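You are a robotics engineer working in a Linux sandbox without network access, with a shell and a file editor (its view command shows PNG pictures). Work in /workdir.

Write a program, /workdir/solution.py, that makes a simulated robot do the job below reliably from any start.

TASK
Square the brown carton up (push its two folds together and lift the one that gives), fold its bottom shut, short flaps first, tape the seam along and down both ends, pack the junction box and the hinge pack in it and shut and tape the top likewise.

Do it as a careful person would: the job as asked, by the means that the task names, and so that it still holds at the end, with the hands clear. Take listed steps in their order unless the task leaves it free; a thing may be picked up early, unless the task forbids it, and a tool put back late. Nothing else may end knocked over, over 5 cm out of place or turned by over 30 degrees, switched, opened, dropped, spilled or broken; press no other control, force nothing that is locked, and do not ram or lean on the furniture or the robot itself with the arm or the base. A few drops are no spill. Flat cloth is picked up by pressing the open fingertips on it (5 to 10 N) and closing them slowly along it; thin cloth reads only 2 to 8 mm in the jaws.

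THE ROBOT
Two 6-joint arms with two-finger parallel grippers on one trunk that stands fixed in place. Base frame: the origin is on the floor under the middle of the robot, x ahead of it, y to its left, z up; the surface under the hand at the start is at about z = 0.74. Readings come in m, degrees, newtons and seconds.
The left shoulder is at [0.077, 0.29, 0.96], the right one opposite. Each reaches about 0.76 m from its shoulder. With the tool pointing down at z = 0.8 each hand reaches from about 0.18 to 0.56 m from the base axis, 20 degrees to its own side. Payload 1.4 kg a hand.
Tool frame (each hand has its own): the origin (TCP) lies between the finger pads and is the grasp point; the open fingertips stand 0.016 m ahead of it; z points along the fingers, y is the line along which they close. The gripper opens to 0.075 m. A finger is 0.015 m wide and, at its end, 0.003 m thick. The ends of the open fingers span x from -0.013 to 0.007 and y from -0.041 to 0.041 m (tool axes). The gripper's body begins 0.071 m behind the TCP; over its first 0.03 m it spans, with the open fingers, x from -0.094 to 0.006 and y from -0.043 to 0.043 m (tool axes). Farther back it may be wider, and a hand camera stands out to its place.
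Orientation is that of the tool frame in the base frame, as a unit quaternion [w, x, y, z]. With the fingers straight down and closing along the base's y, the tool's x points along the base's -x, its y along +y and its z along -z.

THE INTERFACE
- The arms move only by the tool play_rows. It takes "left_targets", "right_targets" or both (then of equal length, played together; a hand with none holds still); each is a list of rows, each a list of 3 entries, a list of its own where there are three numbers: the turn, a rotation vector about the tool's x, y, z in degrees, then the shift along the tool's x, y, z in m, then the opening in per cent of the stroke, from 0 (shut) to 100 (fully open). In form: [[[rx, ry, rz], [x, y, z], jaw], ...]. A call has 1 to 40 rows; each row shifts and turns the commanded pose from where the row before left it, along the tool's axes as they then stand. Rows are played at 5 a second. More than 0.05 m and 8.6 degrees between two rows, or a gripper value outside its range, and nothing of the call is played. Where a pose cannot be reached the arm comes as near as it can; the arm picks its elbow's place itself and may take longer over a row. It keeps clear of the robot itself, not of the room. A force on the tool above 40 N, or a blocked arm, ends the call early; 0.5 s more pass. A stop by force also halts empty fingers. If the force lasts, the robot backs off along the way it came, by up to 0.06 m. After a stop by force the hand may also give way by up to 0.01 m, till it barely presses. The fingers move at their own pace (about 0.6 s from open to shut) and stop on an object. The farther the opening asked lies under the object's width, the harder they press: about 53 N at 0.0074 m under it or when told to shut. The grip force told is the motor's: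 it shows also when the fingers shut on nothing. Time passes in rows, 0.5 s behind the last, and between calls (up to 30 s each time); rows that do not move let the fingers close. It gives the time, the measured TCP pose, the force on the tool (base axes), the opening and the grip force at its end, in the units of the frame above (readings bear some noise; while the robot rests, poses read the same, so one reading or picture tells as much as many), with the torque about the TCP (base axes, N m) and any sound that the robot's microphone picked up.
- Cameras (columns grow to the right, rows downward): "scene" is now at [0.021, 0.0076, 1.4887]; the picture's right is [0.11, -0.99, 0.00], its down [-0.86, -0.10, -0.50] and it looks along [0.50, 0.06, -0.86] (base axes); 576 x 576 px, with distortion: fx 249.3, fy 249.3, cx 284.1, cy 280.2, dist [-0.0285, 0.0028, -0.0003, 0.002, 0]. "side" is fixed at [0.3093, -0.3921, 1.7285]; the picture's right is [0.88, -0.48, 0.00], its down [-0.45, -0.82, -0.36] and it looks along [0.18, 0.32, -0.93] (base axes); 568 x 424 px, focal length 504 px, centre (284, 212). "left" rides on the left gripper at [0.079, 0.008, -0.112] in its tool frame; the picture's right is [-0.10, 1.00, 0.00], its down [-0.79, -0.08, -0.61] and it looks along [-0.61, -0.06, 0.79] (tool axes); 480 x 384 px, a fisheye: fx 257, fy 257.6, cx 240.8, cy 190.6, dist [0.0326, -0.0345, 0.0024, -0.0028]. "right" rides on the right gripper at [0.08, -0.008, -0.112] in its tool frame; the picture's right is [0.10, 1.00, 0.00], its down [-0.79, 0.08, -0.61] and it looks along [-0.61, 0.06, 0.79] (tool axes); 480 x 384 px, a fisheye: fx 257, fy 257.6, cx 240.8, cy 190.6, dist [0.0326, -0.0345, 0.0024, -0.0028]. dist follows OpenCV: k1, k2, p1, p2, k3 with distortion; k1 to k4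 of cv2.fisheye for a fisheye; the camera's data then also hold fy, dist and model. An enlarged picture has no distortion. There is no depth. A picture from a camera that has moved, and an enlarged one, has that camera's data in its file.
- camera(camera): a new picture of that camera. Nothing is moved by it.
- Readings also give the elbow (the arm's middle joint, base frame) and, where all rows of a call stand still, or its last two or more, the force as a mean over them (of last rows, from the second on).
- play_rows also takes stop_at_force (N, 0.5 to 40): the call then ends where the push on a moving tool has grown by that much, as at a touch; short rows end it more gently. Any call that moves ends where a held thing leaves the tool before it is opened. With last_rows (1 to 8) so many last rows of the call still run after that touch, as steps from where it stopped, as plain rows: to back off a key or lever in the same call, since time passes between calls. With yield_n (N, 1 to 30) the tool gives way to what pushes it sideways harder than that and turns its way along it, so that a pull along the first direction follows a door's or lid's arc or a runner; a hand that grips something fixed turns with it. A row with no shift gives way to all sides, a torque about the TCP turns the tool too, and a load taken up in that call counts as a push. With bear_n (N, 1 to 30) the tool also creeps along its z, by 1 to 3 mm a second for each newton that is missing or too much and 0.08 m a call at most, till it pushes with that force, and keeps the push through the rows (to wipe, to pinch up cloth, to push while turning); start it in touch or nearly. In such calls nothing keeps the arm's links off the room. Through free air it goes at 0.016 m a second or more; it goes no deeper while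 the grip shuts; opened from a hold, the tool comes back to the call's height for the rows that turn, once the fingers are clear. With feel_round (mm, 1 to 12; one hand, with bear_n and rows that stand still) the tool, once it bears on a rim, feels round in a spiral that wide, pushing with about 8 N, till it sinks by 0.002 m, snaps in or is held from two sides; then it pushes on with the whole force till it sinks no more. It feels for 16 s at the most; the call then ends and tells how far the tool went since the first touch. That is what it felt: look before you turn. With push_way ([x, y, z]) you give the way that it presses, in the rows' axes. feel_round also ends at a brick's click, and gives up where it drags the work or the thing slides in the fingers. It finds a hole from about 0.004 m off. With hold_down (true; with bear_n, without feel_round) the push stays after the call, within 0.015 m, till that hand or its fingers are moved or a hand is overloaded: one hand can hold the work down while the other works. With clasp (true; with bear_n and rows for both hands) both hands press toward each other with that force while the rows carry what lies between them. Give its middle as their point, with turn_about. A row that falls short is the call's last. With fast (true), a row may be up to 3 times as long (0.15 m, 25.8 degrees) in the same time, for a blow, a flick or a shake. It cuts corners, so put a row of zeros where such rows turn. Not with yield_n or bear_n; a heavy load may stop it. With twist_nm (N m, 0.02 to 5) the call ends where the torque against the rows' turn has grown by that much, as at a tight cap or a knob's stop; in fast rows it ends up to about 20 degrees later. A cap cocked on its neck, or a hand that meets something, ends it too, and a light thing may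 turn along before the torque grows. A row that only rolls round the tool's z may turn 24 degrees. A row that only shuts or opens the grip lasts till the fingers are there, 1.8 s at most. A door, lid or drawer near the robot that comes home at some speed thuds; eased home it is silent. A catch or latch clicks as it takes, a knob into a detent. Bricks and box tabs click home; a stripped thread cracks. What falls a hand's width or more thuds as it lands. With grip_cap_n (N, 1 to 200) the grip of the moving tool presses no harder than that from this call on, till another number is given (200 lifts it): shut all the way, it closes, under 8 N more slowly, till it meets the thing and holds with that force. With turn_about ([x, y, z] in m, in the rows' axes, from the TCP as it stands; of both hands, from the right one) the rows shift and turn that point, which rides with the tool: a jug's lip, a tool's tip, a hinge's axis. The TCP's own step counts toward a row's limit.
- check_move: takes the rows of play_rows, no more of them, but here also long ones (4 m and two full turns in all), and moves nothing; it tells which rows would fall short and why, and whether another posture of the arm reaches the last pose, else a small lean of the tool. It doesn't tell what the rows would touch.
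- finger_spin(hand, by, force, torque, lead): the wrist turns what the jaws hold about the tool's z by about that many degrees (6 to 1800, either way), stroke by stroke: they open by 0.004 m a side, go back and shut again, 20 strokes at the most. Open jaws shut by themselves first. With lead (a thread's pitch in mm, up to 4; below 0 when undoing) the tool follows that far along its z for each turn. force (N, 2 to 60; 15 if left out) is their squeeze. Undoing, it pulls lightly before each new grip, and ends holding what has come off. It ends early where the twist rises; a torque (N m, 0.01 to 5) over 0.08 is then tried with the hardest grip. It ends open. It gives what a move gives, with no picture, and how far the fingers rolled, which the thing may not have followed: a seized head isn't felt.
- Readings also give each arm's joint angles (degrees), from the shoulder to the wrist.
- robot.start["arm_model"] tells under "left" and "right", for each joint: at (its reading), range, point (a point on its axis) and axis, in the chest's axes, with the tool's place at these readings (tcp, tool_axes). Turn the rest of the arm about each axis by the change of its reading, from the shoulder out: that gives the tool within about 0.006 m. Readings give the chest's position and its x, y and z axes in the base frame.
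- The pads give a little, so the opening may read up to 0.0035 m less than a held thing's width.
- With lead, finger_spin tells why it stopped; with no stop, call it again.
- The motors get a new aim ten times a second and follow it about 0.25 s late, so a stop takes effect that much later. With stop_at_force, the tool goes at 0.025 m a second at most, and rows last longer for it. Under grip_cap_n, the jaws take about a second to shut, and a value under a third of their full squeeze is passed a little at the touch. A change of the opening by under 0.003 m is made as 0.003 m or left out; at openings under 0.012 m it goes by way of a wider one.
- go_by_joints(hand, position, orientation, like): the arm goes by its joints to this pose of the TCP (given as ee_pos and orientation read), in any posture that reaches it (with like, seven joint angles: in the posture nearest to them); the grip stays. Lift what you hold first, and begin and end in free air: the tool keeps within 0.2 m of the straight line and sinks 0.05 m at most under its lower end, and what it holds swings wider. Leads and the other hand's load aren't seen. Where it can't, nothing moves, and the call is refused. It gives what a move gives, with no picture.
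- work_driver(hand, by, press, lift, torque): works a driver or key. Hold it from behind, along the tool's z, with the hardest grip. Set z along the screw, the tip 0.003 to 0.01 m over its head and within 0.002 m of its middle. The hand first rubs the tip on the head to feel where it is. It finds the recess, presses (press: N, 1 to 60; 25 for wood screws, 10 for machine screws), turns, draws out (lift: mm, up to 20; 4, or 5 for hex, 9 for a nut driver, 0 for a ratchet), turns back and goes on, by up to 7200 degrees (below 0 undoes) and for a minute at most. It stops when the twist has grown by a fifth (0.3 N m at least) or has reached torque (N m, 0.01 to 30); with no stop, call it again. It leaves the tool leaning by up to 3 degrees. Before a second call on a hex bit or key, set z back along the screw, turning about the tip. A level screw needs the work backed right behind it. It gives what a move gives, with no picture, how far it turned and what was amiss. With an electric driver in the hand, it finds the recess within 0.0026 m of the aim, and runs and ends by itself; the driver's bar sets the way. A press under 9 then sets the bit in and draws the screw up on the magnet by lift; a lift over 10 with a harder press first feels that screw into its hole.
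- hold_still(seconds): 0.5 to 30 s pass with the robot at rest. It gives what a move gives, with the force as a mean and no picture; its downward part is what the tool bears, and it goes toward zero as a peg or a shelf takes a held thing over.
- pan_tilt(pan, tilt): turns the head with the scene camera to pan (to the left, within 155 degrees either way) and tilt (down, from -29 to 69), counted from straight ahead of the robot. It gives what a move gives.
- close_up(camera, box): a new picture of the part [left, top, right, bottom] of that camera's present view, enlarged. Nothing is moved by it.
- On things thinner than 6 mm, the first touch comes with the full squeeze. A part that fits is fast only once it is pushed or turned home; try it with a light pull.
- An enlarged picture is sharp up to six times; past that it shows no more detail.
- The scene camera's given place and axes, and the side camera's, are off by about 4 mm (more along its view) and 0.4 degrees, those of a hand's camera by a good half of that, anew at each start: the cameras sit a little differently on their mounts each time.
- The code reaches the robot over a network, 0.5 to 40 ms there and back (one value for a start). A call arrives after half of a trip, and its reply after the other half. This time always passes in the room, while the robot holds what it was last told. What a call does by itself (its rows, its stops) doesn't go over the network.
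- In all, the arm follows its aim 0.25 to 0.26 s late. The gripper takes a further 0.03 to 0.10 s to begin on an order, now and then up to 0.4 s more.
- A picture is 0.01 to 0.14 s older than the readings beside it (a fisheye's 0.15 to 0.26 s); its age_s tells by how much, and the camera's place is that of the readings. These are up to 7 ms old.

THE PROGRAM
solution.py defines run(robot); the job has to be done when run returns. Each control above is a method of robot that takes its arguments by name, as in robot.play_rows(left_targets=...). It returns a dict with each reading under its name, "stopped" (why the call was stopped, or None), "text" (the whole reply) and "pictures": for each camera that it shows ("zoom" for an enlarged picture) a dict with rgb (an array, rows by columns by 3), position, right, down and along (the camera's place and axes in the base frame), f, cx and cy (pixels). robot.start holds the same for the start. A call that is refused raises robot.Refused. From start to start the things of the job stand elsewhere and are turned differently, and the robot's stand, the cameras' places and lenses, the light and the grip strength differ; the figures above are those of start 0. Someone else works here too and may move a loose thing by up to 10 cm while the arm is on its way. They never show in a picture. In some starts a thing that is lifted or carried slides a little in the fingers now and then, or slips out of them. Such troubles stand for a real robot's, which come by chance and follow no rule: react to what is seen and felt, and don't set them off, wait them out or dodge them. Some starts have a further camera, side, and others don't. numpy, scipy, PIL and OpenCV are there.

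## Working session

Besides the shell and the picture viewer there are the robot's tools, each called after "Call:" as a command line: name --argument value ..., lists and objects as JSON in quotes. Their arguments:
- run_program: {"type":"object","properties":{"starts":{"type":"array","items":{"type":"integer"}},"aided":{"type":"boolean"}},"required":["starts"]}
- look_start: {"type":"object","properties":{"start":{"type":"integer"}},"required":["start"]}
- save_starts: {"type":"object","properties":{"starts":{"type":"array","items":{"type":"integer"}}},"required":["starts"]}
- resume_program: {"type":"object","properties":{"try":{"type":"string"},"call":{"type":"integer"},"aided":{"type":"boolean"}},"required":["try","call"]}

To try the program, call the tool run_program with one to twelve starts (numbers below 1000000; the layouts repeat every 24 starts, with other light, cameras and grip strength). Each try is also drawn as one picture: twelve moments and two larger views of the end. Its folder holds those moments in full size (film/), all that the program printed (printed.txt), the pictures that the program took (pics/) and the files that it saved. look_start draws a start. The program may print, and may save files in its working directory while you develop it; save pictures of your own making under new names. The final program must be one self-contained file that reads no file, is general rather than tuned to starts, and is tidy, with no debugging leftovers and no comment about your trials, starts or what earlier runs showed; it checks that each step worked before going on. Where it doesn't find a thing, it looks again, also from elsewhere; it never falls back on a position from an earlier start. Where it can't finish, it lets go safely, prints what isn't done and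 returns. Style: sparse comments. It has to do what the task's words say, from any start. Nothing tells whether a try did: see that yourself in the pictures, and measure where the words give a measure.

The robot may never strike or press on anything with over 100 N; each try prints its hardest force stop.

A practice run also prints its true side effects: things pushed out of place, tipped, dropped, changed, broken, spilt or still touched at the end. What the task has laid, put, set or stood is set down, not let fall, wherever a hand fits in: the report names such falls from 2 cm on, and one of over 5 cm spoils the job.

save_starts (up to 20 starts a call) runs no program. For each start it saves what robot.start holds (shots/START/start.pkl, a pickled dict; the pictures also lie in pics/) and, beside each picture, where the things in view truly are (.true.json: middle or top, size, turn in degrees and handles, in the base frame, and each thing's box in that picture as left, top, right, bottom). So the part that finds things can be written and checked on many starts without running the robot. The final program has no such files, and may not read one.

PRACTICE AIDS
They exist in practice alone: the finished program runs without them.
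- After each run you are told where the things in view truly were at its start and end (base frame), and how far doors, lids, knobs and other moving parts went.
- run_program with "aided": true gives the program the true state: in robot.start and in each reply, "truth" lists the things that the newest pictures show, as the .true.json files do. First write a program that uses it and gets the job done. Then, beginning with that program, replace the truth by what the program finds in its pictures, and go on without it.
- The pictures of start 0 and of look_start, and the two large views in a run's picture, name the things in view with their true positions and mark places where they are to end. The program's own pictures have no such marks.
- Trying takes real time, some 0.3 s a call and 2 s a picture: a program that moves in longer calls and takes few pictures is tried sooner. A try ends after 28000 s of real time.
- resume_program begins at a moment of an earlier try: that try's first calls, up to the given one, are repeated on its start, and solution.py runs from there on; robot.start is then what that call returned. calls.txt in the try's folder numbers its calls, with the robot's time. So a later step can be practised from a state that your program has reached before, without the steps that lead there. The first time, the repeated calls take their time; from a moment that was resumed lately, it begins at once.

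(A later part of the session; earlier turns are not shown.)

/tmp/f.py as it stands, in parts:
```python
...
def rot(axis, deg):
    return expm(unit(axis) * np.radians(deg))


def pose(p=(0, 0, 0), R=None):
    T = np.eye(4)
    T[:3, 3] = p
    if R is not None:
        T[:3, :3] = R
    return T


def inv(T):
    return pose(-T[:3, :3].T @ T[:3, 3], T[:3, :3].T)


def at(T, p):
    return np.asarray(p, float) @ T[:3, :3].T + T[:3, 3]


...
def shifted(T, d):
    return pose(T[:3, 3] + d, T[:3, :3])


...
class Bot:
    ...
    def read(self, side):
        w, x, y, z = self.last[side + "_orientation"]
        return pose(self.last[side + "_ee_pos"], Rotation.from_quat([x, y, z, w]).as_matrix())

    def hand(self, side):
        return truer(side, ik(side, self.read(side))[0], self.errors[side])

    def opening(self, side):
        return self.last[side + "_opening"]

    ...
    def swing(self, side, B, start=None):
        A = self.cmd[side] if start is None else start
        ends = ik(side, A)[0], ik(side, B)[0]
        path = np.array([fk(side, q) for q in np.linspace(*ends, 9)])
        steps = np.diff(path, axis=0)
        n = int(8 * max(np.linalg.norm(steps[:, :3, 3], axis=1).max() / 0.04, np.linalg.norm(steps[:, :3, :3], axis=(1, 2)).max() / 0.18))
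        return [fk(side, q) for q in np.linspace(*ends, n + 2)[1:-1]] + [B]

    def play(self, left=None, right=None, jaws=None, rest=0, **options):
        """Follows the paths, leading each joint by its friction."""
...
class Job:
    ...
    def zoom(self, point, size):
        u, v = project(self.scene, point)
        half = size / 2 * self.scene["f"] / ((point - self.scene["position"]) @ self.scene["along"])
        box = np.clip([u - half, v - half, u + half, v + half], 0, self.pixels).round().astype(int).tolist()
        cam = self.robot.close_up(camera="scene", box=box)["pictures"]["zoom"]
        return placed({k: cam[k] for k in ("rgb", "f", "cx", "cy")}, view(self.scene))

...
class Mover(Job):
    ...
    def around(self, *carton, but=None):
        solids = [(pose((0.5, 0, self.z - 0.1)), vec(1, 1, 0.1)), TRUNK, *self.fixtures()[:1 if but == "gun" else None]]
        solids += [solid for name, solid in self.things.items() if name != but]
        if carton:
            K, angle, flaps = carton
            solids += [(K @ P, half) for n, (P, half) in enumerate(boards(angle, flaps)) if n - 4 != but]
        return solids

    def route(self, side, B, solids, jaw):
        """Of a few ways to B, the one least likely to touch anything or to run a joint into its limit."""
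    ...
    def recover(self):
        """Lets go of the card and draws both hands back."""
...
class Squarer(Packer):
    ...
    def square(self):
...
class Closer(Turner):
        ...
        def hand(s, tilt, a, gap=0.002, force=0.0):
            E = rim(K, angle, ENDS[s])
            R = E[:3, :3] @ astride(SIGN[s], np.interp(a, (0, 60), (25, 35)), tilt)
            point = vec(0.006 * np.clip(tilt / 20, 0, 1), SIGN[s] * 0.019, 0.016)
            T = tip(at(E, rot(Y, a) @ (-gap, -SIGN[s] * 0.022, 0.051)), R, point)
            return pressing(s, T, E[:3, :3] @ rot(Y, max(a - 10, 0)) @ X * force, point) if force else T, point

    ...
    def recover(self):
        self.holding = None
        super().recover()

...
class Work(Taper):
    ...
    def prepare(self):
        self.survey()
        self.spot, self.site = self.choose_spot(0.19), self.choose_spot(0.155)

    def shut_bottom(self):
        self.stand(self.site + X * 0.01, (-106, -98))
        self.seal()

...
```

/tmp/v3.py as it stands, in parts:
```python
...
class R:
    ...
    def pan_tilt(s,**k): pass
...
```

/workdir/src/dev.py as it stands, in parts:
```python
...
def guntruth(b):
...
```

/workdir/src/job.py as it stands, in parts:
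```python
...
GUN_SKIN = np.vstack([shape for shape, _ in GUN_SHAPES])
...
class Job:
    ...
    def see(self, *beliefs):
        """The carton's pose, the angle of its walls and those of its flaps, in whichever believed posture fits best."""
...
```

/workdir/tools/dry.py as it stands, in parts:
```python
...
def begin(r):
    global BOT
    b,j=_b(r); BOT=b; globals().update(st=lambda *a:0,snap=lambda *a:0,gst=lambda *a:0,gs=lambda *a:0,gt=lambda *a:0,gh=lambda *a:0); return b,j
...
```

```bash
cd /workdir && cat src/work.py src/main.py; cat exp/e71.py
```

```text
class Work(Taper):
    """The steps of the job."""

    def choose_spot(self, gap):
        """Where the carton is to stand: in good reach of both hands, with room to turn it and to lay it down to the right."""
        spots = grid(self.z)[200:440:4, 480:880:8].reshape(-1, 3)
        lacks = (0.11 - at(inv(self.bench), spots)[:, 0], gap - distance(spots, [self.leaflet]), 0.115 - distance(spots - Y * 0.14, self.fixtures()[1:]))
        inward = np.clip(0.12 - at(inv(self.bench), (0.42, -0.27, 0))[0], 0, 0.025)  # keeps the gun over the bench, too
        strain = np.linalg.norm((spots[:, :2] - (0.475 + inward, -0.04)) / (0.03, 0.06), axis=1)
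        return spots[np.argmin(strain + (np.maximum(lacks, 0) ** 2).sum(0) / 0.012 ** 2)]

    def prepare(self):
        self.survey()
        self.spot, self.site = self.choose_spot(0.19), self.choose_spot(0.155); print("spot", self.spot, self.site)

    def shut_bottom(self):
        self.stand(self.site + X * 0.01, (-106, -98))
        self.seal()

    def turn_over(self):
        self.lay_down()
        self.stand(self.site, (-55, -45, -35))

    def fill(self):
        self.pack("hinge pack", -1)
        self.pack("junction box", 1)
        self.drag = 2.0

    def steps(self):
        return [("find the things", self.prepare), ("square the carton", self.square), ("shut and tape the bottom", self.shut_bottom),
                ("turn the carton over", self.turn_over), ("pack the goods", self.fill), ("shut and tape the top", self.seal)]


def run(robot):
    work = Work(Bot(robot))
    steps = work.steps()
    try:
        while steps:
            steps[0][1]()
            steps.pop(0)
    except Exception as why:
        print(f"Stopped because {why}. Not done: {', '.join(name for name, _ in steps)}.")
        if work.carton is None:
            return
        with suppress(Halt, robot.Refused):
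            work.recover()
    with suppress(Halt, robot.Refused):
        work.stand_back()
CAP=1500
def run(robot):
    b,j=begin(robot); rng=np.random.default_rng(int(robot.start["left_ee_pos"][0]*1e5))
    try:
        j.prepare(); j.square(); j.stand(j.site + X * 0.01, (-106, -98))
        for k in range(4):
            j.shut()
            with j.guarded():
                j.take_gun()
                K=j.carton[0]; R=rot(Z, heading(-K[:3,0])) @ rot(Y, 35) @ rot(X, 90)
                place = lambda u, h: tip(at(K, (u, HEIGHT + h, 0)), R, ROLLER) @ inv(j.H)
                low = j.z + 0.04 - K[2, 3] - HEIGHT
                j.carry_gun(place(0.165+rng.uniform(0,0.03),low))
                f=rng.uniform(0,0.3*(k+1)); print("DROP",k,round(f,2))
                b.go("right",blend(b.cmd["right"],place(0.14,0.04),min(f,1)))
                b.go("right",b.cmd["right"]@pose(-Z*0.04),jaw=100,speed=0.06)
                raise Stopped("let go")
            j.see(); j.restore_gun(); print("RESTORED",k); j.see()
    except Halt as e: print('HALT',e); j.recover(); j.see()
    finally:
        robot.pan_tilt(pan=120,tilt=0)
```

```bash
cd /workdir && cat tools/mk.py exp/e59.py; ls src; cat src/dev.py | head -150
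```

```text
#!/usr/bin/env python3
"""mk.py exp.py [run_dir call]...: builds solution.py for an experiment"""
import sys,pickle,glob
src=''.join(open(f'/workdir/src/{n}.py').read() for n in ('kin','eye','box','plan','bot','job','move','goods','square','turn','shut','tape','work','dev'))
E=[]
for p,n in zip(sys.argv[2::2],sys.argv[3::2]):
    log=pickle.load(open(sorted(glob.glob(f'/workdir/runs/{p}*'))[0]+'/log.pkl','rb'))
    e=[l for l in log if l['n']<=int(n)][-1]
    nxt=[l for l in log if l['n']>int(n)]
    E.append(dict(e,n=int(n),r=list(e['r']['left_ee_pos'])+list(e['r']['right_ee_pos'])))
if E: src+='\nRESUMES=pickle.loads(%r)\n'%pickle.dumps(E)
open('/workdir/solution.py','w').write(src+open(sys.argv[1]).read()+'\nrun=quiet(run)\n')

def run(robot):
    b,j=begin(robot)
    try:
        for name,step in j.steps():
            step(); print("DONE",name,b.robot.n,round(b.last["clock"]))
        j.stand_back(); j.see()
    except Halt as e: print('HALT',e); j.recover(); j.see()
    finally:
        robot.pan_tilt(pan=120,tilt=0)
bot.py
box.py
dev.py
eye.py
goods.py
job.py
kin.py
main.py
move.py
plan.py
shut.py
square.py
tape.py
turn.py
work.py


import copy, pickle, time, os, json
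np.set_printoptions(precision=4, suppress=True, linewidth=200)


class Counter:
    def __init__(self, robot, n):
        self._r, self.n, self.start, self.Refused = robot, n, robot.start, robot.Refused

    def __getattr__(self, name):
        f = getattr(self._r, name)
        def call(**k):
            self.n += 1
            if self.n > globals().get("CAP", 1300): raise RuntimeError("cap")
            return f(**k)
        return call


class Dev(Bot):
    job = None

    def __init__(self, robot):
        st = globals().get("RESUME")
        Bot.__init__(self, Counter(robot, st["n"] if st else 0))
        self.log, self.truth, self.cams = [], {}, {}
        if st:
            self.cmd = {s: np.array(v) for s, v in st["cmd"].items()}
            self.sent = {s: np.array(v) for s, v in st["sent"].items()}
            self.drag = {s: np.array(v) for s, v in st["drag"].items()}
            self.jaw = st["jaw"]
            self.truth = st["truth"]
            self.errors, self.load = {s: np.r_[v, np.zeros(12)][:18] for s, v in st["offset"].items()}, st["load"]
        self.note(robot.start); SLIP.update({s: a[:6] for s, a in self.errors.items()})

    def note(self, r):
        self.fresh = set()
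        for t in r.get("truth", []) or []:
            n = t["name"].replace("brown carton ", "")
            self.truth[n] = t
            self.fresh.add(n)

    def after(self):
        self.note(self.last)
        self.log.append(dict(n=self.robot.n, offset=dict(self.errors), load=dict(self.load), job=copy.deepcopy({k: v for k, v in vars(self.job).items() if k not in ("bot", "robot", "top", "latest")}) if self.job else None, cmd={s: T.tolist() for s, T in self.cmd.items()}, sent={s: T.tolist() for s, T in self.sent.items()}, drag={s: T.tolist() for s, T in self.drag.items()}, jaw=dict(self.jaw), truth=dict(self.truth), fresh=list(self.fresh),
                             r={k: v for k, v in self.last.items() if k not in ("pictures", "truth")}))
        pickle.dump(self.log, open("log.pkl", "wb"))
        extra = [l for l in self.last["text"].split("\n") if not re.match(r"(left|right)[_ ](ee_pos|orientation|force|mean force|torque|opening|finger_force|joint|elbow)|chest|head|clock|stopped in|stops so far", l)]
        if extra:
            print(*[e.replace("heard: ", "*") for e in extra], end=" ")

    def show(self, tag, *sides):
        print(f"[{self.robot.n}] {tag}", end="")
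        for s in sides:
            M, C = self.hand(s), self.cmd[s]
            print(f" {s[0].upper()}: p", M[:3, 3].round(3), "dp", ((M[:3, 3] - C[:3, 3]) * 1000).round(0).astype(int),
                  "F", self.force(s).round(0).astype(int), "op", round(self.opening(s) * 1000, 1), end="")
        print()

    def carton(self):
        T = self.truth
        f = lambda n: (("%d" if n in self.fresh else "(%d)") % T[n]["now"]) if n in T else "?"
        c = T.get("inside", {})
        print("     walls", f("left wall"), f("right wall"), f("back wall"), "| bot LRFB", *[f(s + " bottom flap") for s in ("left", "right", "front", "back")],
              "| top", *[f(s + " top flap") for s in ("left", "right", "front", "back")], "|", c.get("top"), c.get("yaw"),
              *([T["brown carton"]["centre"], T["brown carton"]["tilt"]] if "brown carton" in self.fresh else []))

    def zoom(self, cam, P, size):
        if cam not in self.cams or cam in SIDES:
            self.cams[cam] = {k: v for k, v in self.robot.camera(camera=cam)["pictures"][cam].items()}
        c = self.cams[cam]
        u = project(c, P)
        h = size / 2 * c["f"] / ((np.asarray(P) - c["position"]) @ c["along"])
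        H, W = c["rgb"].shape[:2]
        box = [max(0, u[0] - h), max(0, u[1] - h), min(W, u[0] + h), min(H, u[1] + h)]
        try:
            r = self.robot.close_up(camera=cam, box=[int(round(v)) for v in box])
        except self.robot.Refused as e:
            print("zoom refused", e); return
        self.note(r)
        r["pictures"]["zoom"]["rgb"]
        return r["pictures"]["zoom"]

    def head(self, P):
        d = np.asarray(P) - vec(0, 0, 1.5)
        self.last = self.robot.pan_tilt(pan=float(np.degrees(np.arctan2(d[1], d[0]))), tilt=float(min(68, np.degrees(np.arctan2(-d[2], np.hypot(*d[:2]))))))
        self.cams.pop("scene", None)
        self.after()


def quiet(fn):
    """Sends the prints to out.txt."""
    def run(robot):
        import contextlib, traceback
        with open("out.txt", "w") as f, contextlib.redirect_stdout(f):
            try:
                fn(robot)
            except Exception:
                traceback.print_exc(file=f)
    return run


def flat(b):
    c=b.truth["inside"]; z=b.truth["junction box"]["foot_top_z"][0]
    return pose([c["top"][0],c["top"][1],z],rot(Z,c["yaw"]))@pose([0,0.0397,0]), c["yaw"]


def gunframe(b):
    g = b.truth["red tape gun"]
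    return pose(g["handles"][0], rot(Z, g["yaw"]))


def guntruth(b):
    g = b.truth["red tape gun"]; h = vec(*g["handles"][0]); d = vec(*g["centre"]) - h
    R0 = b.read("right")[:3, :3] @ (b.job.H[:3, :3] if b.job.H is not None else np.array([[0, 0, -1], [0, 1, 0], [1, 0, 0.0]]))
    def err(w):
        R = expm(w) @ R0
        return np.r_[(R @ vec(0.0933, 0.0173, 0) - d) * 10, R[2, 2] - np.cos(np.radians(g["tilt"])), w * 0.02]
    return pose(h, expm(least_squares(err, np.zeros(3)).x) @ R0)


WALLS = ("front", "right", "back", "left")


def cartontruth(b):
    T = b.truth
    th = [T[n]["now"] if n != "back wall" else 180 - T[n]["now"] for n in ("left wall", "right wall", "back wall") if n in b.fresh] or [getattr(b, "th", 2 if "left wall" not in T else T["left wall"]["now"])]
    b.th = th = th[0]
    names = ["brown carton"] + [w + " wall" for w in WALLS[1:]] + [w + e for e in (" bottom flap", " top flap") for w in WALLS]
    flaps = vec(*[T[n]["now"] if n in T else 0 for n in names[4:]])
    A, B = [], []
    for n, (P, half) in zip(names, boards(th, flaps)):
        if n in b.fresh:
            A.append(P[:3, 3]); B.append(T[n]["centre"])
            if "pivot" in T[n] and "flap" in n:
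                A.append(at(P, Y * FLAP / 2 * (1 if "bottom" in n else -1))); B.append(T[n]["pivot"])
    if "inside" in b.fresh:
        A.append(vec(-arc(SHORT / 2, th)[0], -0.0397, 0)); B.append(T["inside"]["top"])
    c = T.get("brown carton") or T["inside"]
    K = T.get("K")
    if K is None:
        K = pose(T["inside"]["top"], rot(Z, c["yaw"])) @ pose(Y * 0.0397)
    if len(A) > 1:
        A, B = np.array(A), np.array(B)
        K = nudged(K, least_squares(lambda d: np.r_[(at(nudged(K, d), A) - B).ravel(), d * 0.002], np.zeros(6)).x)
    T["K"] = K
    return K, th, flaps


class Aided(Work):
```

```bash
cd /workdir && sed -n 150,260p src/dev.py | cut -c1-260; grep -n "def route" -A32 src/*.py | cut -c1-220
```

```text
class Aided(Work):
    flipped, hybrid = False, False

    def zoom(self, point, size):
        close = self.robot.close_up
        def spy(**k):
            r = close(**k); self.bot.note(r); return r
        self.robot.close_up = spy
        try: return Work.zoom(self, point, size)
        finally: del self.robot.close_up

    def look(self, point, size):
        global CAM
        CAM = Work.look(self, point, size)
        return CAM

    def see(self, *beliefs):
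        beliefs = beliefs or [self.carton]
        K, a, f = Work.see(self, *beliefs)
        if not self.bot.truth:
            print(f"[{self.robot.n}] see", K[:2, 3].round(3), round(heading(K[:3, 0])), round(a), f[4:].round()); return K, a, f
        T, th, g = self.truly()
        pickle.dump(dict(cam={k: v for k, v in CAM.items() if k not in ("shade", "pale", *TINTS)}, wood=self.wood, leaflet=self.leaflet, z=self.z, beliefs=beliefs, truth=(T, th, g), fresh=self.bot.fresh), open(f"see{self.robot.n:03}.pkl", "wb"))
        print(re.sub(" +", " ", f"[{self.robot.n}] see {K[:2, 3].round(3)} {heading(K[:3, 0]):.0f} err {((K - T)[:3, 3] * 1000).round().astype(int)} {np.degrees(logm(K[:3, :3] @ T[:3, :3].T)).round().astype(int)} a {a:.0f}/{th:.0f} f {f[4:].round().astype(int)
        if self.hybrid:
            self.carton = K, a, g
        return self.carton

    def truly(self):
        K, a, f = cartontruth(self.bot)
        alike = [(K, a, f), (K @ pose(R=rot(Z, 180)), 180 - a, f[[4, 7, 6, 5, 0, 3, 2, 1]])]
        alike += [(K @ pose((0, 0, arc(SHORT, a)[1] - SHORT), rot(Y, 180)), a, f[[2, 3, 0, 1, 6, 7, 4, 5]]) for K, a, f in alike]
        return max(alike, key=lambda c: (c[0][:3, :3] * self.carton[0][:3, :3]).sum())


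def begin(robot):
    if "RESUMES" in globals():
        globals()["RESUME"] = min(RESUMES, key=lambda e: np.linalg.norm(np.r_[robot.start["left_ee_pos"], robot.start["right_ee_pos"]] - e["r"]))
    b = Dev(robot)
    j = Aided(b)
    b.job = j
    if "RESUME" in globals():
        vars(j).update(RESUME["job"])
    def st(tag, *sides):
        if not b.truth: return print(f"[{b.robot.n}] {tag}", *[f"{b.opening(h) * 1000:.1f}" for h in sides])
        K, th, f = cartontruth(b)
        I = lambda v: ",".join(str(int(round(x))) for x in np.ravel(v))
        now = np.r_[K[:3, 3] * 1000, Rotation.from_matrix(K[:3, :3]).as_euler('ZYX', True), th]
        s = f"{b.robot.n} {tag}"
        if abs(now - getattr(b, "k0", 999)).max() > 2.5: s += f" K{I(now[:3])} ypr{I(now[3:6])} a{I(th)}"; b.k0 = now
        if abs(f - getattr(b, "f0", 999)).max() > 2.5: s += " f" + I(f); b.f0 = f
        for h in sides:
            s += f" {h[0].upper()}{I(at(inv(K) @ b.hand(h), TIP) * 1000)} F{I(b.force(h))} o{b.opening(h) * 1000:.0f}"
        print(s)
    def snap(size=0.45, cam="side", P=None):
        b.zoom(cam if cam != "side" or "side" in robot.start["pictures"] else "scene", cartontruth(b)[0][:3, 3] if P is None else P, size)
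    def gh(j):
        if not b.truth: return
        cams = [j.look(at(b.hand("right") @ j.H, GUN_MIDDLE), 0.45), j.glance("right")]
        D = inv(b.hand("right") @ j.H) @ guntruth(b)
        pickle.dump(dict(cams=[{k: v for k, v in c.items() if k not in ("shade", *TINTS)} for c in cams], woods=[j.wood, j.eyes["right"][1]], hand=b.hand("right"), H=j.H, G=guntruth(b), K=j.carton, T=j.truly()), open(f"gun{b.robot.n:04}.pkl", "wb"))
        print("inhand", ((at(D, ROLLER) - ROLLER) * 1000).round(), np.degrees(logm(D[:3, :3])).round())
    def gt(name, s=None, pad=None):
        if name not in b.truth: return
        t = b.truth[name]; I = lambda v: ",".join(str(int(round(x))) for x in np.ravel(v))
        print(b.robot.n, name, I(vec(*t["centre"]) * 1000) if s else I(at(inv(j.truly()[0]), t["centre"]) * 1000), t["yaw"], t["tilt"], *(["pad", I((at(b.hand(s), pad) - t["centre"]) * 1000), "F", I(b.force(s))] if s else []), "" if name in b.fresh else "stale
    globals().update(st=st, snap=snap, gt=gt, gh=gh)
    return b, j
GROL = vec(0.2345, -0.0335, 0)


def GR(h, a):
    x = vec(np.cos(np.radians(a)), 0, -np.sin(np.radians(a))); y = vec(-x[2], 0, x[0])
    return rot(Z, h) @ np.column_stack([x, y, np.cross(x, y)])


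def gst(b, tag):
    if not b.truth: return print(b.robot.n, tag)
    G = guntruth(b); K, th, f = cartontruth(b)
    K = b.job.truly()[0]; I = lambda v: " ".join(str(int(round(x))) for x in np.ravel(v))
    print(b.robot.n, tag, "K", I(K[:2, 3] * 1000), I(heading(K[:3, 0])), "roller", I((at(inv(K) @ G, GROL) - Y * HEIGHT) * 1000), "hat", I([np.degrees(np.arctan2(G[0, 2], -G[1, 2])), np.degrees(np.arctan2(-G[2, 0], G[2, 1])), b.truth["red tape gun"]["tilt"]]),
          "" if "red tape gun" in b.fresh else "STALE")



def gs(b, e):
    if not b.truth: return
    G = guntruth(b); K = b.job.truly()[0]; I = lambda v: " ".join(str(int(round(x))) for x in np.ravel(v))
    print("(" + I((at(inv(K) @ G, GROL) - Y * HEIGHT) * 1000), "|", I(e) + ")", end="")



def bare(c):
    return {k: v for k, v in c.items() if k not in ("shade", *TINTS)}


def gv(j, cam, G, x):
    if j.bot.truth: pickle.dump(dict(cam=bare(cam), wood=j.eyes["right"][1], G=G, x=x), open(f"butt{j.robot.n:04}.pkl", "wb"))


def gd(j, cam, K, u):
    if j.bot.truth: pickle.dump(dict(cam=bare(cam), wood=j.wood, K=K, u=u, true=at(inv(j.truly()[0]) @ guntruth(j.bot), ROLLER) - Y * HEIGHT), open(f"roll{j.robot.n:04}.pkl", "wb"))
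src/move.py:27:    def route(self, side, B, solids, jaw):
src/move.py-28-        """Of a few ways to B, the one least likely to touch anything or to run a joint into its limit."""
src/move.py-29-        bot = self.bot
src/move.py-30-        A, openings = bot.cmd[side], (bot.opening(side), max(jaw * 0.00075, bot.opening(side) * bool(len(bot.cargo[side]))))
src/move.py-31-        best = np.inf, None
src/move.py-32-        clear = lambda T, up, back: shifted(T @ pose(-Z * back), Z * up)
src/move.py-33-        ways = [[]] + [[clear(T, up, back) for T in ends] for up, back in ((0, 0.05), (0.06, 0), (0.06, 0.05), (0.13, 0), (0.1, 0.09)) for ends in ((A,), (B,), (A, B))]
src/move.py-34-        ways += [[*way[:1], REST[side], *way[1:]] for way in ways[::3]]
src/move.py-35-        for way in ways:
src/move.py-36-            path = [A]
src/move.py-37-            for T in way + [B]:
src/move.py-38-                path += bot.swing(side, T, path[-1])
src/move.py-39-            risk = 0.03 * len(path)
src/move.py-40-            if risk < best[0]:
src/move.py-41-                fine = np.linspace(path[:-1], path[1:], 3, endpoint=False).reshape(-1, 4, 4)
src/move.py-42-                gap = np.min([clearance(side, fine, solids, opening, bot.cargo[side]) for opening in openings], 0)
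src/move.py-43-                risk += np.exp(-gap / 0.008).sum() + 0.1 * np.maximum(4 - ik(side, np.array(path))[1], 0).sum()
src/move.py-44-                best = min(best, (risk, path[1:], gap.min()), key=lambda found: found[0])
src/move.py-45-        if best[0] > 4 or best[2] < 0: print("!! route", side, round(best[0], 1), round(best[2] * 1000))
src/move.py-46-        return best[1]
src/move.py-47-
src/move.py-48-    def travel(self, solids, jaws=None, **goals):
src/move.py-49-        self.bot.play(**{s: self.route(s, T, solids, (jaws or {}).get(s, self.bot.jaw[s])) for s, T in goals.items()}, jaws=jaws, rest=1)
src/move.py-50-
src/move.py-51-    def stand_back(self):
src/move.py-52-        self.travel(self.around(*self.carton), **PARK)
src/move.py-53-
src/move.py-54-    def rest(self):
src/move.py-55-        self.travel(self.around(*self.carton), **REST)
src/move.py-56-
src/move.py-57-    def recover(self):
src/move.py-58-        """Lets go of the card and draws both hands back."""
src/move.py-59-        bot = self.bot
```

```bash
cd /workdir && cat > exp/e72.py <<'E'

def run(robot):
    b,j=begin(robot)
    def tell(tag):
        b.zoom("scene", b.read("right")[:3,3]-Z*0.1, 0.6)
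        g=b.truth["red tape gun"]; T=b.read("right")
        print(tag, round(b.last["clock"],1), "tcp",T[:3,3].round(3),"handle",(at(inv(T),g["handles"][0])*1000).round(),"centre",(at(inv(T),g["centre"])*1000).round(),"foot",g["foot_top_z"],"tilt",g["tilt"],"op",b.opening("right"),b.last["right_finger_force"],"bench",b.truth["brown carton"]["foot_top_z"][0] if "brown carton" in b.truth else None)
    tell("before")
    print(b.last["text"][-300:])
    T=b.hand("right")
    goal=pose(T[:3,3]+(0.08,-0.12,0), rot(Z,-70)@T[:3,:3])
    try: b.play(right=b.swing("right",goal),jaws=dict(right=0),rest=1)
    except Stopped as e: print(e)
    tell("after")
E
python3 tools/mk.py exp/e72.py
```

```text
(no output)
```

Call:
resume_program --try "136_start156" --call 243 --aided true

```text
start 156: the program ran to its end; ended at 433 s after 4 calls; force stops 0; side effects: carton back bottom is still touched; carton front bottom is still touched; tape gun is still touched; picture: runs/138_start156/film.png
truly, at the start (base frame, m): junction box middle [0.508, 0.024, 0.767], turned -85.0 degrees; brown carton inside top [0.506, -0.158, 0.819], turned -120.0 degrees; hinge pack middle [0.652, 0.101, 0.763], turned 86.0 degrees; brown carton back bottom flap middle [0.4, -0.259, 0.756], turned to 0.0 degrees (shut 90.0, open 0.0); brown carton right bottom flap middle [0.389, -0.287, 0.75], turned to -0.0 degrees (shut 90.0, open 0.0); brown carton back wall middle [0.471, -0.299, 0.756], turned to 178.0 degrees (shut 90.0, open 0.0); brown carton front bottom flap middle [0.47, -0.137, 0.748], turned to 0.0 degrees (shut 90.0, open 0.0); brown carton left bottom flap middle [0.488, -0.113, 0.754], turned to 0.0 degrees (shut 90.0, open 0.0); brown carton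 back top flap middle [0.542, -0.339, 0.756], turned to 0.0 degrees (shut 90.0, open 0.0); brown carton left wall middle [0.555, -0.151, 0.754], turned to 2.0 degrees (shut 90.0, open 0.0); brown carton front top flap middle [0.611, -0.218, 0.748], turned to 0.0 degrees (shut 90.0, open 0.0); brown carton left top flap middle [0.623, -0.189, 0.754], turned to 0.0 degrees (shut 90.0, open 0.0); red tape gun middle [0.511, -0.5, 0.775], turned 1.0 degrees
truly, at the end (base frame, m): brown carton middle [0.434, -0.018, 0.862], turned -108.0 degrees; junction box middle [0.508, 0.278, 0.767], turned -2.0 degrees; brown carton inside top [0.502, -0.039, 0.902], turned -108.0 degrees; hinge pack middle [0.606, 0.189, 0.763], turned 169.0 degrees; brown carton left bottom flap middle [0.521, 0.022, 0.904], turned to 90.0 degrees (shut 90.0, open 0.0); brown carton front bottom flap middle [0.468, -0.028, 0.908], turned to 90.3 degrees (shut 90.0, open 0.0); brown carton back bottom flap middle [0.535, -0.054, 0.908], turned to 90.3 degrees (shut 90.0, open 0.0); brown carton left wall middle [0.532, 0.056, 0.862], turned to 88.4 degrees (shut 90.0, open 0.0); brown carton right bottom flap middle [0.482, -0.104, 0.904], turned to 90.1 degrees (shut 90.0, open 0.0); brown carton back wall middle [0.569, -0.065, 0.862], turned to 91.6 degrees (shut 90.0, open 0.0); red tape gun middle [0.554, -0.469, 0.888], turned 6.0 degrees; brown carton right wall middle [0.471, -0.138, 0.862], turned to 88.4 degrees (shut 90.0, open 0.0); brown carton left top flap middle [0.533, 0.056, 0.785], turned to -0.6 degrees (shut 90.0, open 0.0); brown carton front top flap middle [0.434, -0.018, 0.781], turned to 1.1 degrees (shut 90.0, open 0.0); brown carton back top flap middle [0.569, -0.065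, 0.781], turned to 0.4 degrees (shut 90.0, open 0.0); brown carton right top flap middle [0.471, -0.138, 0.785], turned to 1.0 degrees (shut 90.0, open 0.0)
truly, parts that move: brown carton back bottom flap turns from 90 (shut) to 0 (open) degrees: 0 at the start, -38.6 to 90.4 on the way, 90.3 at the end; brown carton right bottom flap turns from 90 (shut) to 0 (open) degrees: -0 at the start, -0.1 to 152.1 on the way, 90.1 at the end; brown carton back wall turns from 90 (shut) to 0 (open) degrees: 178 at the start, 45 to 178 on the way, 91.6 at the end; brown carton front bottom flap turns from 90 (shut) to 0 (open) degrees: 0 at the start, -0.6 to 90.3 on the way, 90.3 at the end; brown carton left bottom flap turns from 90 (shut) to 0 (open) degrees: 0 at the start, 0 to 101.2 on the way, 90 at the end; brown carton back top flap turns from 90 (shut) to 0 (open) degrees: 0 at the start, -2.4 to 1.8 on the way, 0.4 at the end; brown carton left wall turns from 90 (shut) to 0 (open) degrees: 2 at the start, 2 to 135 on the way, 88.4 at the end; brown carton front top flap turns from 90 (shut) to 0 (open) degrees: 0 at the start, -0.9 to 5.1 on the way, 1.1 at the end
```

Call:
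resume_program --try "136_start168" --call 585 --aided true

```text
start 168: the program ran to its end; ended at 982 s after 4 calls; force stops 0; side effects: carton back top is still touched; carton front top is still touched; tape gun is still touched; picture: runs/139_start168/film.png
truly, at the start (base frame, m): brown carton middle [0.459, -0.116, 0.742], turned -97.0 degrees; junction box middle [0.461, 0.146, 0.761], turned 44.0 degrees; brown carton inside top [0.42, -0.111, 0.814], turned -97.0 degrees; hinge pack middle [0.564, 0.109, 0.757], turned 101.0 degrees; brown carton back bottom flap middle [0.361, -0.245, 0.751], turned to 0.0 degrees (shut 90.0, open 0.0); brown carton front bottom flap middle [0.378, -0.106, 0.742], turned to 0.0 degrees (shut 90.0, open 0.0); brown carton back wall middle [0.442, -0.255, 0.751], turned to 178.0 degrees (shut 90.0, open 0.0); brown carton left bottom flap middle [0.386, -0.077, 0.748], turned to 0.0 degrees (shut 90.0, open 0.0); brown carton left wall middle [0.463, -0.086, 0.748], turned to 2.0 degrees (shut 90.0, open 0.0); brown carton back top flap middle [0.522, -0.265, 0.751], turned to 0.0 degrees (shut 90.0, open 0.0); brown carton front top flap middle [0.54, -0.126, 0.742], turned to 0.0 degrees (shut 90.0, open 0.0); brown carton left top flap middle [0.54, -0.096, 0.748], turned to 0.0 degrees (shut 90.0, open 0.0); red tape gun middle [0.483, -0.47, 0.769], turned -24.0 degrees
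truly, at the end (base frame, m): brown carton middle [0.413, -0.008, 0.788], turned 66.0 degrees; junction box middle [0.431, -0.055, 0.768], turned 65.0 degrees; brown carton inside top [0.479, -0.037, 0.748], turned 66.0 degrees; hinge pack middle [0.503, -0.086, 0.764], turned -114.0 degrees; brown carton front top flap middle [0.446, -0.022, 0.833], turned to 90.3 degrees (shut 90.0, open 0.0); brown carton back top flap middle [0.514, -0.048, 0.833], turned to 90.3 degrees (shut 90.0, open 0.0); brown carton left top flap middle [0.452, -0.095, 0.829], turned to 90.0 degrees (shut 90.0, open 0.0); brown carton back wall middle [0.546, -0.062, 0.788], turned to 91.9 degrees (shut 90.0, open 0.0); brown carton front bottom flap middle [0.446, -0.022, 0.742], turned to 90.0 degrees (shut 90.0, open 0.0); brown carton back bottom flap middle [0.514, -0.048, 0.742], turned to 90.0 degrees (shut 90.0, open 0.0); red tape gun middle [0.487, -0.459, 0.884], turned 2.0 degrees; brown carton left bottom flap middle [0.452, -0.095, 0.746], turned to 89.7 degrees (shut 90.0, open 0.0); brown carton left wall middle [0.439, -0.128, 0.788], turned to 88.1 degrees (shut 90.0, open 0.0); leaflet middle [0.822, -0.161, 0.873], turned -84.0 degrees
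truly, parts that move: brown carton back bottom flap turns from 90 (shut) to 0 (open) degrees: 0 at the start, -35.6 to 90.4 on the way, 90 at the end; brown carton front bottom flap turns from 90 (shut) to 0 (open) degrees: 0 at the start, -1.6 to 90.3 on the way, 90 at the end; brown carton back wall turns from 90 (shut) to 0 (open) degrees: 178 at the start, 45 to 178 on the way, 91.9 at the end; brown carton left bottom flap turns from 90 (shut) to 0 (open) degrees: 0 at the start, 0 to 103.5 on the way, 89.7 at the end; brown carton left wall turns from 90 (shut) to 0 (open) degrees: 2 at the start, 2 to 135 on the way, 88.1 at the end; brown carton back top flap turns from 90 (shut) to 0 (open) degrees: 0 at the start, -14.7 to 90.4 on the way, 90.3 at the end; brown carton front top flap turns from 90 (shut) to 0 (open) degrees: 0 at the start, -3.3 to 90.4 on the way, 90.3 at the end; brown carton left top flap turns from 90 (shut) to 0 (open) degrees: 0 at the start, -2.4 to 105.6 on the way, 90 at the end
```

```bash
cd /workdir && cp final_136.py solution.py; cat runs/138*/out.txt runs/139*/out.txt
```

```text
before 429.5 tcp [ 0.384 -0.367  0.958] handle [ 2. -0. 20.] centre [60. 19. 94.] foot [0.762, 1.048] tilt 91 op 0.0219 58.3 bench 0.817
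: [-36.4, -6.8, 0.0, 137.5, 5.9, 40.5, 24.3]
right_elbow: [0.051, -0.2929, 1.222]
right joints allow a turn about the tool's z of: [90.0, -150.0]
chest position: [-0.0001, -0.0001, 0.9599]
chest axes: [[1.0, 0.0, 0.0003], [0.0, 1.0, 0.0], [-0.0003, 0.0, 1.0]]
head pan, tilt: [-9.9, 58.0]
heard: snap
after 432.6 tcp [ 0.461 -0.47   0.953] handle [ 6. -8. 19.] centre [64.  5. 94.] foot [0.74, 1.037] tilt 96 op 0.0219 58.1 bench 0.817
before 979.0 tcp [ 0.33  -0.344  0.948] handle [-7. -2. 16.] centre [53. 13. 88.] foot [0.757, 1.043] tilt 92 op 0.022 52.2 bench 0.742
nt angles: [-39.8, -24.3, 0.0, 153.6, 4.2, 42.5, 32.2]
right_elbow: [-0.008, -0.2429, 1.201]
right joints allow a turn about the tool's z of: [80.0, -160.0]
chest position: [-0.0003, -0.0001, 0.9599]
chest axes: [[1.0, 0.0, 0.0003], [0.0, 1.0, 0.0], [-0.0003, 0.0, 1.0]]
head pan, tilt: [-10.0, 58.0]
*snap after 982.0 tcp [ 0.406 -0.445  0.942] handle [-8. -8. 14.] centre [52.  5. 85.] foot [0.734, 1.033] tilt 96 op 0.0217 52.1 bench 0.742
```

```bash
cd /workdir && grep -n "GUN_PARTS\s*=" -A4 src/*.py | cut -c1-250; grep -n "^GUN_SKIN\|^NOSE\|^HANDLE\|ROLLER," src/eye.py src/box.py src/job.py| cut -c1-250; cat > exp/e73.py <<'E'

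def run(robot):
    b,j=begin(robot)
    def carry_gun(T):
        bot, path = b, j.route("right", T, j.around(*j.carton, but="gun")[1:], 0)
        path=[shifted(P, Z * max(0, j.z + 0.016 - at(P, bot.cargo["right"])[:, 2].min())) for P in path]
        z=b.truth["junction box"]["foot_top_z"][0]
        print("CARRY",len(path),round((j.z-z)*1000),end=": ")
        for i in range(0,len(path),2):
            bot.play(right=path[i:i+2])
            G=guntruth(b); D=inv(b.hand("right")@j.H)@G
            print(f"{(at(b.cmd['right']@j.H,GUN_SKIN)[:,2].min()-z)*1000:.0f}/{(at(G,GUN_SKIN)[:,2].min()-z)*1000:.0f}{'' if 'red tape gun' in b.fresh else 'S'}",end=" ")
        print()
    j.carry_gun=carry_gun
    try:
        j.prepare(); j.square(); j.shut_bottom()
    except Halt as e: print('HALT',e); j.recover(); j.see()
    finally:
        robot.pan_tilt(pan=120,tilt=0)
E
python3 tools/mk.py exp/e73.py
```

```text
src/job.py:24:GUN_PARTS = (ORIGIN, (0.064, 0.013, 0.016)), (ROLL, (0.055, 0.055, 0.029)), ((0.21, -0.022, 0), (0.038, 0.025, 0.029))
src/job.py-25-GUN_TILTS = (0, 0), (-5, 180), (49, -90), (14, -90), (-21, -90), (-6, 90)
src/job.py-26-
src/job.py-27-
src/job.py-28-def resting(x, z):
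src/job.py:17:ROLL, ROLLER, NOSE, GUN_MIDDLE = vec(0.126, 0.027, 0), vec(0.2345, -0.0335, 0), vec(0.246, 0, -0.029), vec(0.11, 0.015, 0)
src/job.py:18:HANDLE = np.r_[CUBE * (0.0625, 0.012, 0.01), CUBE * (0.0625, 0.007, 0.015)] + X * 0.002
src/job.py:22:              (drum(0.055, ROLL, -0.024, 0.024), TAPE), (drum(0.012, ROLLER, -0.024, 0.024), TAPE), (PLATE, STEEL))
src/job.py:23:GUN_SKIN = np.vstack([shape for shape, _ in GUN_SHAPES])
```

Call:
run_program --starts '[156,164,168,178]' --aided true

```text
start 156: the program ran to its end; ended at 5 s after 2 calls; force stops 0; side effects: none; picture: runs/140_start156/film.png
truly, at the start (base frame, m): junction box middle [0.508, 0.024, 0.767], turned -85.0 degrees; brown carton inside top [0.506, -0.158, 0.819], turned -120.0 degrees; hinge pack middle [0.652, 0.101, 0.763], turned 86.0 degrees; brown carton back bottom flap middle [0.4, -0.259, 0.756], turned to 0.0 degrees (shut 90.0, open 0.0); brown carton right bottom flap middle [0.389, -0.287, 0.75], turned to -0.0 degrees (shut 90.0, open 0.0); brown carton back wall middle [0.471, -0.299, 0.756], turned to 178.0 degrees (shut 90.0, open 0.0); brown carton front bottom flap middle [0.47, -0.137, 0.748], turned to 0.0 degrees (shut 90.0, open 0.0); brown carton left bottom flap middle [0.488, -0.113, 0.754], turned to 0.0 degrees (shut 90.0, open 0.0); brown carton back top flap middle [0.542, -0.339, 0.756], turned to 0.0 degrees (shut 90.0, open 0.0); brown carton left wall middle [0.555, -0.151, 0.754], turned to 2.0 degrees (shut 90.0, open 0.0); brown carton front top flap middle [0.611, -0.218, 0.748], turned to 0.0 degrees (shut 90.0, open 0.0); brown carton left top flap middle [0.623, -0.189, 0.754], turned to 0.0 degrees (shut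 90.0, open 0.0); red tape gun middle [0.511, -0.5, 0.775], turned 1.0 degrees
truly, at the end (base frame, m): junction box middle [0.508, 0.024, 0.767], turned -85.0 degrees; brown carton inside top [0.506, -0.158, 0.819], turned -120.0 degrees; hinge pack middle [0.652, 0.101, 0.763], turned 86.0 degrees; brown carton right bottom flap middle [0.389, -0.287, 0.75], turned to -0.0 degrees (shut 90.0, open 0.0); brown carton back bottom flap middle [0.4, -0.259, 0.756], turned to 0.0 degrees (shut 90.0, open 0.0); brown carton right wall middle [0.456, -0.325, 0.75], turned to 2.0 degrees (shut 90.0, open 0.0)
truly, parts that move: brown carton back bottom flap turns from 90 (shut) to 0 (open) degrees: 0 at the start, 0 to 0 on the way, 0 at the end; brown carton right bottom flap turns from 90 (shut) to 0 (open) degrees: -0 at the start, -0 to -0 on the way, -0 at the end; brown carton back wall turns from 90 (shut) to 0 (open) degrees: 178 at the start, 178 to 178 on the way, 178 at the end; brown carton front bottom flap turns from 90 (shut) to 0 (open) degrees: 0 at the start, 0 to 0 on the way, 0 at the end; brown carton left bottom flap turns from 90 (shut) to 0 (open) degrees: 0 at the start, 0 to 0 on the way, 0 at the end; brown carton back top flap turns from 90 (shut) to 0 (open) degrees: 0 at the start, 0 to 0 on the way, 0 at the end; brown carton left wall turns from 90 (shut) to 0 (open) degrees: 2 at the start, 2 to 2 on the way, 2 at the end; brown carton front top flap turns from 90 (shut) to 0 (open) degrees: 0 at the start, 0 to 0 on the way, 0 at the end

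start 164: the program ran to its end; ended at 6 s after 2 calls; force stops 0; side effects: none; picture: runs/140_start164/film.png
truly, at the start (base frame, m): brown carton middle [0.548, -0.132, 0.738], turned -121.0 degrees; junction box middle [0.504, 0.087, 0.758], turned 63.0 degrees; brown carton inside top [0.514, -0.112, 0.81], turned -121.0 degrees; hinge pack middle [0.679, 0.094, 0.754], turned -127.0 degrees; brown carton back bottom flap middle [0.407, -0.211, 0.747], turned to 0.0 degrees (shut 90.0, open 0.0); brown carton right bottom flap middle [0.395, -0.239, 0.741], turned to -0.0 degrees (shut 90.0, open 0.0); brown carton back wall middle [0.477, -0.252, 0.747], turned to 178.0 degrees (shut 90.0, open 0.0); brown carton front bottom flap middle [0.478, -0.091, 0.738], turned to 0.0 degrees (shut 90.0, open 0.0); brown carton left bottom flap middle [0.496, -0.067, 0.745], turned to 0.0 degrees (shut 90.0, open 0.0); brown carton back top flap middle [0.547, -0.294, 0.747], turned to 0.0 degrees (shut 90.0, open 0.0); brown carton left wall middle [0.563, -0.106, 0.745], turned to 2.0 degrees (shut 90.0, open 0.0); brown carton front top flap middle [0.618, -0.173, 0.738], turned to 0.0 degrees (shut 90.0, open 0.0); brown carton left top flap middle [0.63, -0.145, 0.745], turned to 0.0 degrees (shut 90.0, open 0.0); red tape gun middle [0.451, -0.544, 0.766], turned -14.0 degrees
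truly, at the end (base frame, m): brown carton middle [0.548, -0.132, 0.738], turned -121.0 degrees; junction box middle [0.504, 0.087, 0.758], turned 63.0 degrees; brown carton inside top [0.514, -0.112, 0.81], turned -121.0 degrees; hinge pack middle [0.679, 0.094, 0.754], turned -127.0 degrees; red tape gun middle [0.451, -0.544, 0.766], turned -14.0 degrees
truly, parts that move: brown carton back bottom flap turns from 90 (shut) to 0 (open) degrees: 0 at the start, 0 to 0 on the way, 0 at the end; brown carton right bottom flap turns from 90 (shut) to 0 (open) degrees: -0 at the start, -0 to -0 on the way, -0 at the end; brown carton back wall turns from 90 (shut) to 0 (open) degrees: 178 at the start, 178 to 178 on the way, 178 at the end; brown carton front bottom flap turns from 90 (shut) to 0 (open) degrees: 0 at the start, 0 to 0 on the way, 0 at the end; brown carton left bottom flap turns from 90 (shut) to 0 (open) degrees: 0 at the start, 0 to 0 on the way, 0 at the end; brown carton back top flap turns from 90 (shut) to 0 (open) degrees: 0 at the start, 0 to 0 on the way, 0 at the end; brown carton left wall turns from 90 (shut) to 0 (open) degrees: 2 at the start, 2 to 2 on the way, 2 at the end; brown carton front top flap turns from 90 (shut) to 0 (open) degrees: 0 at the start, 0 to 0 on the way, 0 at the end

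start 168: the program ran to its end; ended at 6 s after 2 calls; force stops 0; side effects: none; picture: runs/140_start168/film.png
truly, at the start (base frame, m): brown carton middle [0.459, -0.116, 0.742], turned -97.0 degrees; junction box middle [0.461, 0.146, 0.761], turned 44.0 degrees; brown carton inside top [0.42, -0.111, 0.814], turned -97.0 degrees; hinge pack middle [0.564, 0.109, 0.757], turned 101.0 degrees; brown carton back bottom flap middle [0.361, -0.245, 0.751], turned to 0.0 degrees (shut 90.0, open 0.0); brown carton front bottom flap middle [0.378, -0.106, 0.742], turned to 0.0 degrees (shut 90.0, open 0.0); brown carton back wall middle [0.442, -0.255, 0.751], turned to 178.0 degrees (shut 90.0, open 0.0); brown carton left bottom flap middle [0.386, -0.077, 0.748], turned to 0.0 degrees (shut 90.0, open 0.0); brown carton left wall middle [0.463, -0.086, 0.748], turned to 2.0 degrees (shut 90.0, open 0.0); brown carton back top flap middle [0.522, -0.265, 0.751], turned to 0.0 degrees (shut 90.0, open 0.0); brown carton front top flap middle [0.54, -0.126, 0.742], turned to 0.0 degrees (shut 90.0, open 0.0); brown carton left top flap middle [0.54, -0.096, 0.748], turned to 0.0 degrees (shut 90.0, open 0.0); red tape gun middle [0.483, -0.47, 0.769], turned -24.0 degrees
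truly, at the end (base frame, m): brown carton middle [0.459, -0.116, 0.742], turned -97.0 degrees; junction box middle [0.461, 0.146, 0.761], turned 44.0 degrees; brown carton inside top [0.42, -0.111, 0.814], turned -97.0 degrees; hinge pack middle [0.564, 0.109, 0.757], turned 101.0 degrees; brown carton right bottom flap middle [0.361, -0.275, 0.744], turned to -0.0 degrees (shut 90.0, open 0.0); brown carton back bottom flap middle [0.361, -0.245, 0.751], turned to 0.0 degrees (shut 90.0, open 0.0); red tape gun middle [0.483, -0.47, 0.769], turned -24.0 degrees
truly, parts that move: brown carton back bottom flap turns from 90 (shut) to 0 (open) degrees: 0 at the start, 0 to 0 on the way, 0 at the end; brown carton front bottom flap turns from 90 (shut) to 0 (open) degrees: 0 at the start, 0 to 0 on the way, 0 at the end; brown carton back wall turns from 90 (shut) to 0 (open) degrees: 178 at the start, 178 to 178 on the way, 178 at the end; brown carton left bottom flap turns from 90 (shut) to 0 (open) degrees: 0 at the start, 0 to 0 on the way, 0 at the end; brown carton left wall turns from 90 (shut) to 0 (open) degrees: 2 at the start, 2 to 2 on the way, 2 at the end; brown carton back top flap turns from 90 (shut) to 0 (open) degrees: 0 at the start, 0 to 0 on the way, 0 at the end; brown carton front top flap turns from 90 (shut) to 0 (open) degrees: 0 at the start, 0 to 0 on the way, 0 at the end; brown carton left top flap turns from 90 (shut) to 0 (open) degrees: 0 at the start, 0 to 0 on the way, 0 at the end

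start 178: the program ran to its end; ended at 6 s after 2 calls; force stops 0; side effects: none; picture: runs/140_start178/film.png
truly, at the start (base frame, m): brown carton middle [0.485, -0.015, 0.748], turned -84.0 degrees; junction box middle [0.399, 0.188, 0.767], turned -84.0 degrees; brown carton inside top [0.446, -0.019, 0.819], turned -84.0 degrees; hinge pack middle [0.544, 0.283, 0.763], turned 23.0 degrees; brown carton front bottom flap middle [0.404, -0.023, 0.748], turned to 0.0 degrees (shut 90.0, open 0.0); brown carton back bottom flap middle [0.418, -0.162, 0.757], turned to 0.0 degrees (shut 90.0, open 0.0); brown carton left bottom flap middle [0.405, 0.007, 0.754], turned to 0.0 degrees (shut 90.0, open 0.0); brown carton back wall middle [0.499, -0.154, 0.757], turned to 178.0 degrees (shut 90.0, open 0.0); brown carton left wall middle [0.482, 0.015, 0.754], turned to 2.0 degrees (shut 90.0, open 0.0); brown carton left top flap middle [0.559, 0.023, 0.754], turned to 0.0 degrees (shut 90.0, open 0.0); brown carton front top flap middle [0.566, -0.006, 0.748], turned to 0.0 degrees (shut 90.0, open 0.0); brown carton back top flap middle [0.58, -0.146, 0.757], turned to 0.0 degrees (shut 90.0, open 0.0); red tape gun middle [0.555, -0.399, 0.775], turned 6.0 degrees
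truly, at the end (base frame, m): brown carton middle [0.485, -0.015, 0.748], turned -84.0 degrees; junction box middle [0.399, 0.188, 0.767], turned -84.0 degrees; brown carton inside top [0.446, -0.019, 0.819], turned -84.0 degrees; hinge pack middle [0.544, 0.283, 0.763], turned 23.0 degrees
truly, parts that move: brown carton front bottom flap turns from 90 (shut) to 0 (open) degrees: 0 at the start, 0 to 0 on the way, 0 at the end; brown carton back bottom flap turns from 90 (shut) to 0 (open) degrees: 0 at the start, 0 to 0 on the way, 0 at the end; brown carton left bottom flap turns from 90 (shut) to 0 (open) degrees: 0 at the start, 0 to 0 on the way, 0 at the end; brown carton back wall turns from 90 (shut) to 0 (open) degrees: 178 at the start, 178 to 178 on the way, 178 at the end; brown carton left wall turns from 90 (shut) to 0 (open) degrees: 2 at the start, 2 to 2 on the way, 2 at the end; brown carton left top flap turns from 90 (shut) to 0 (open) degrees: 0 at the start, 0 to 0 on the way, 0 at the end; brown carton front top flap turns from 90 (shut) to 0 (open) degrees: 0 at the start, 0 to 0 on the way, 0 at the end; brown carton back top flap turns from 90 (shut) to 0 (open) degrees: 0 at the start, 0 to 0 on the way, 0 at the end
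```

```bash
cd /workdir && cp final_136.py solution.py; for d in runs/140*; do echo $d; grep -o "CARRY.*\|!! .*\|HALT.*" $d/out.txt | cut -c1-150; done
```

```text
runs/140_start156
runs/140_start164
runs/140_start168
runs/140_start178
```

```bash
cd /workdir && tail -2 runs/140_start156/out.txt; sed -i 's/j.carry_gun=carry_gun/Aided.carry_gun=staticmethod(carry_gun)/' exp/e73.py && python3 tools/mk.py exp/e73.py
```

```text
    ~~~~~~~~~~~^^^^^^^^^^^^^^^^^^^^^^^^^^^^^^^^^
AttributeError: Can't get local object 'run.<locals>.carry_gun'
```

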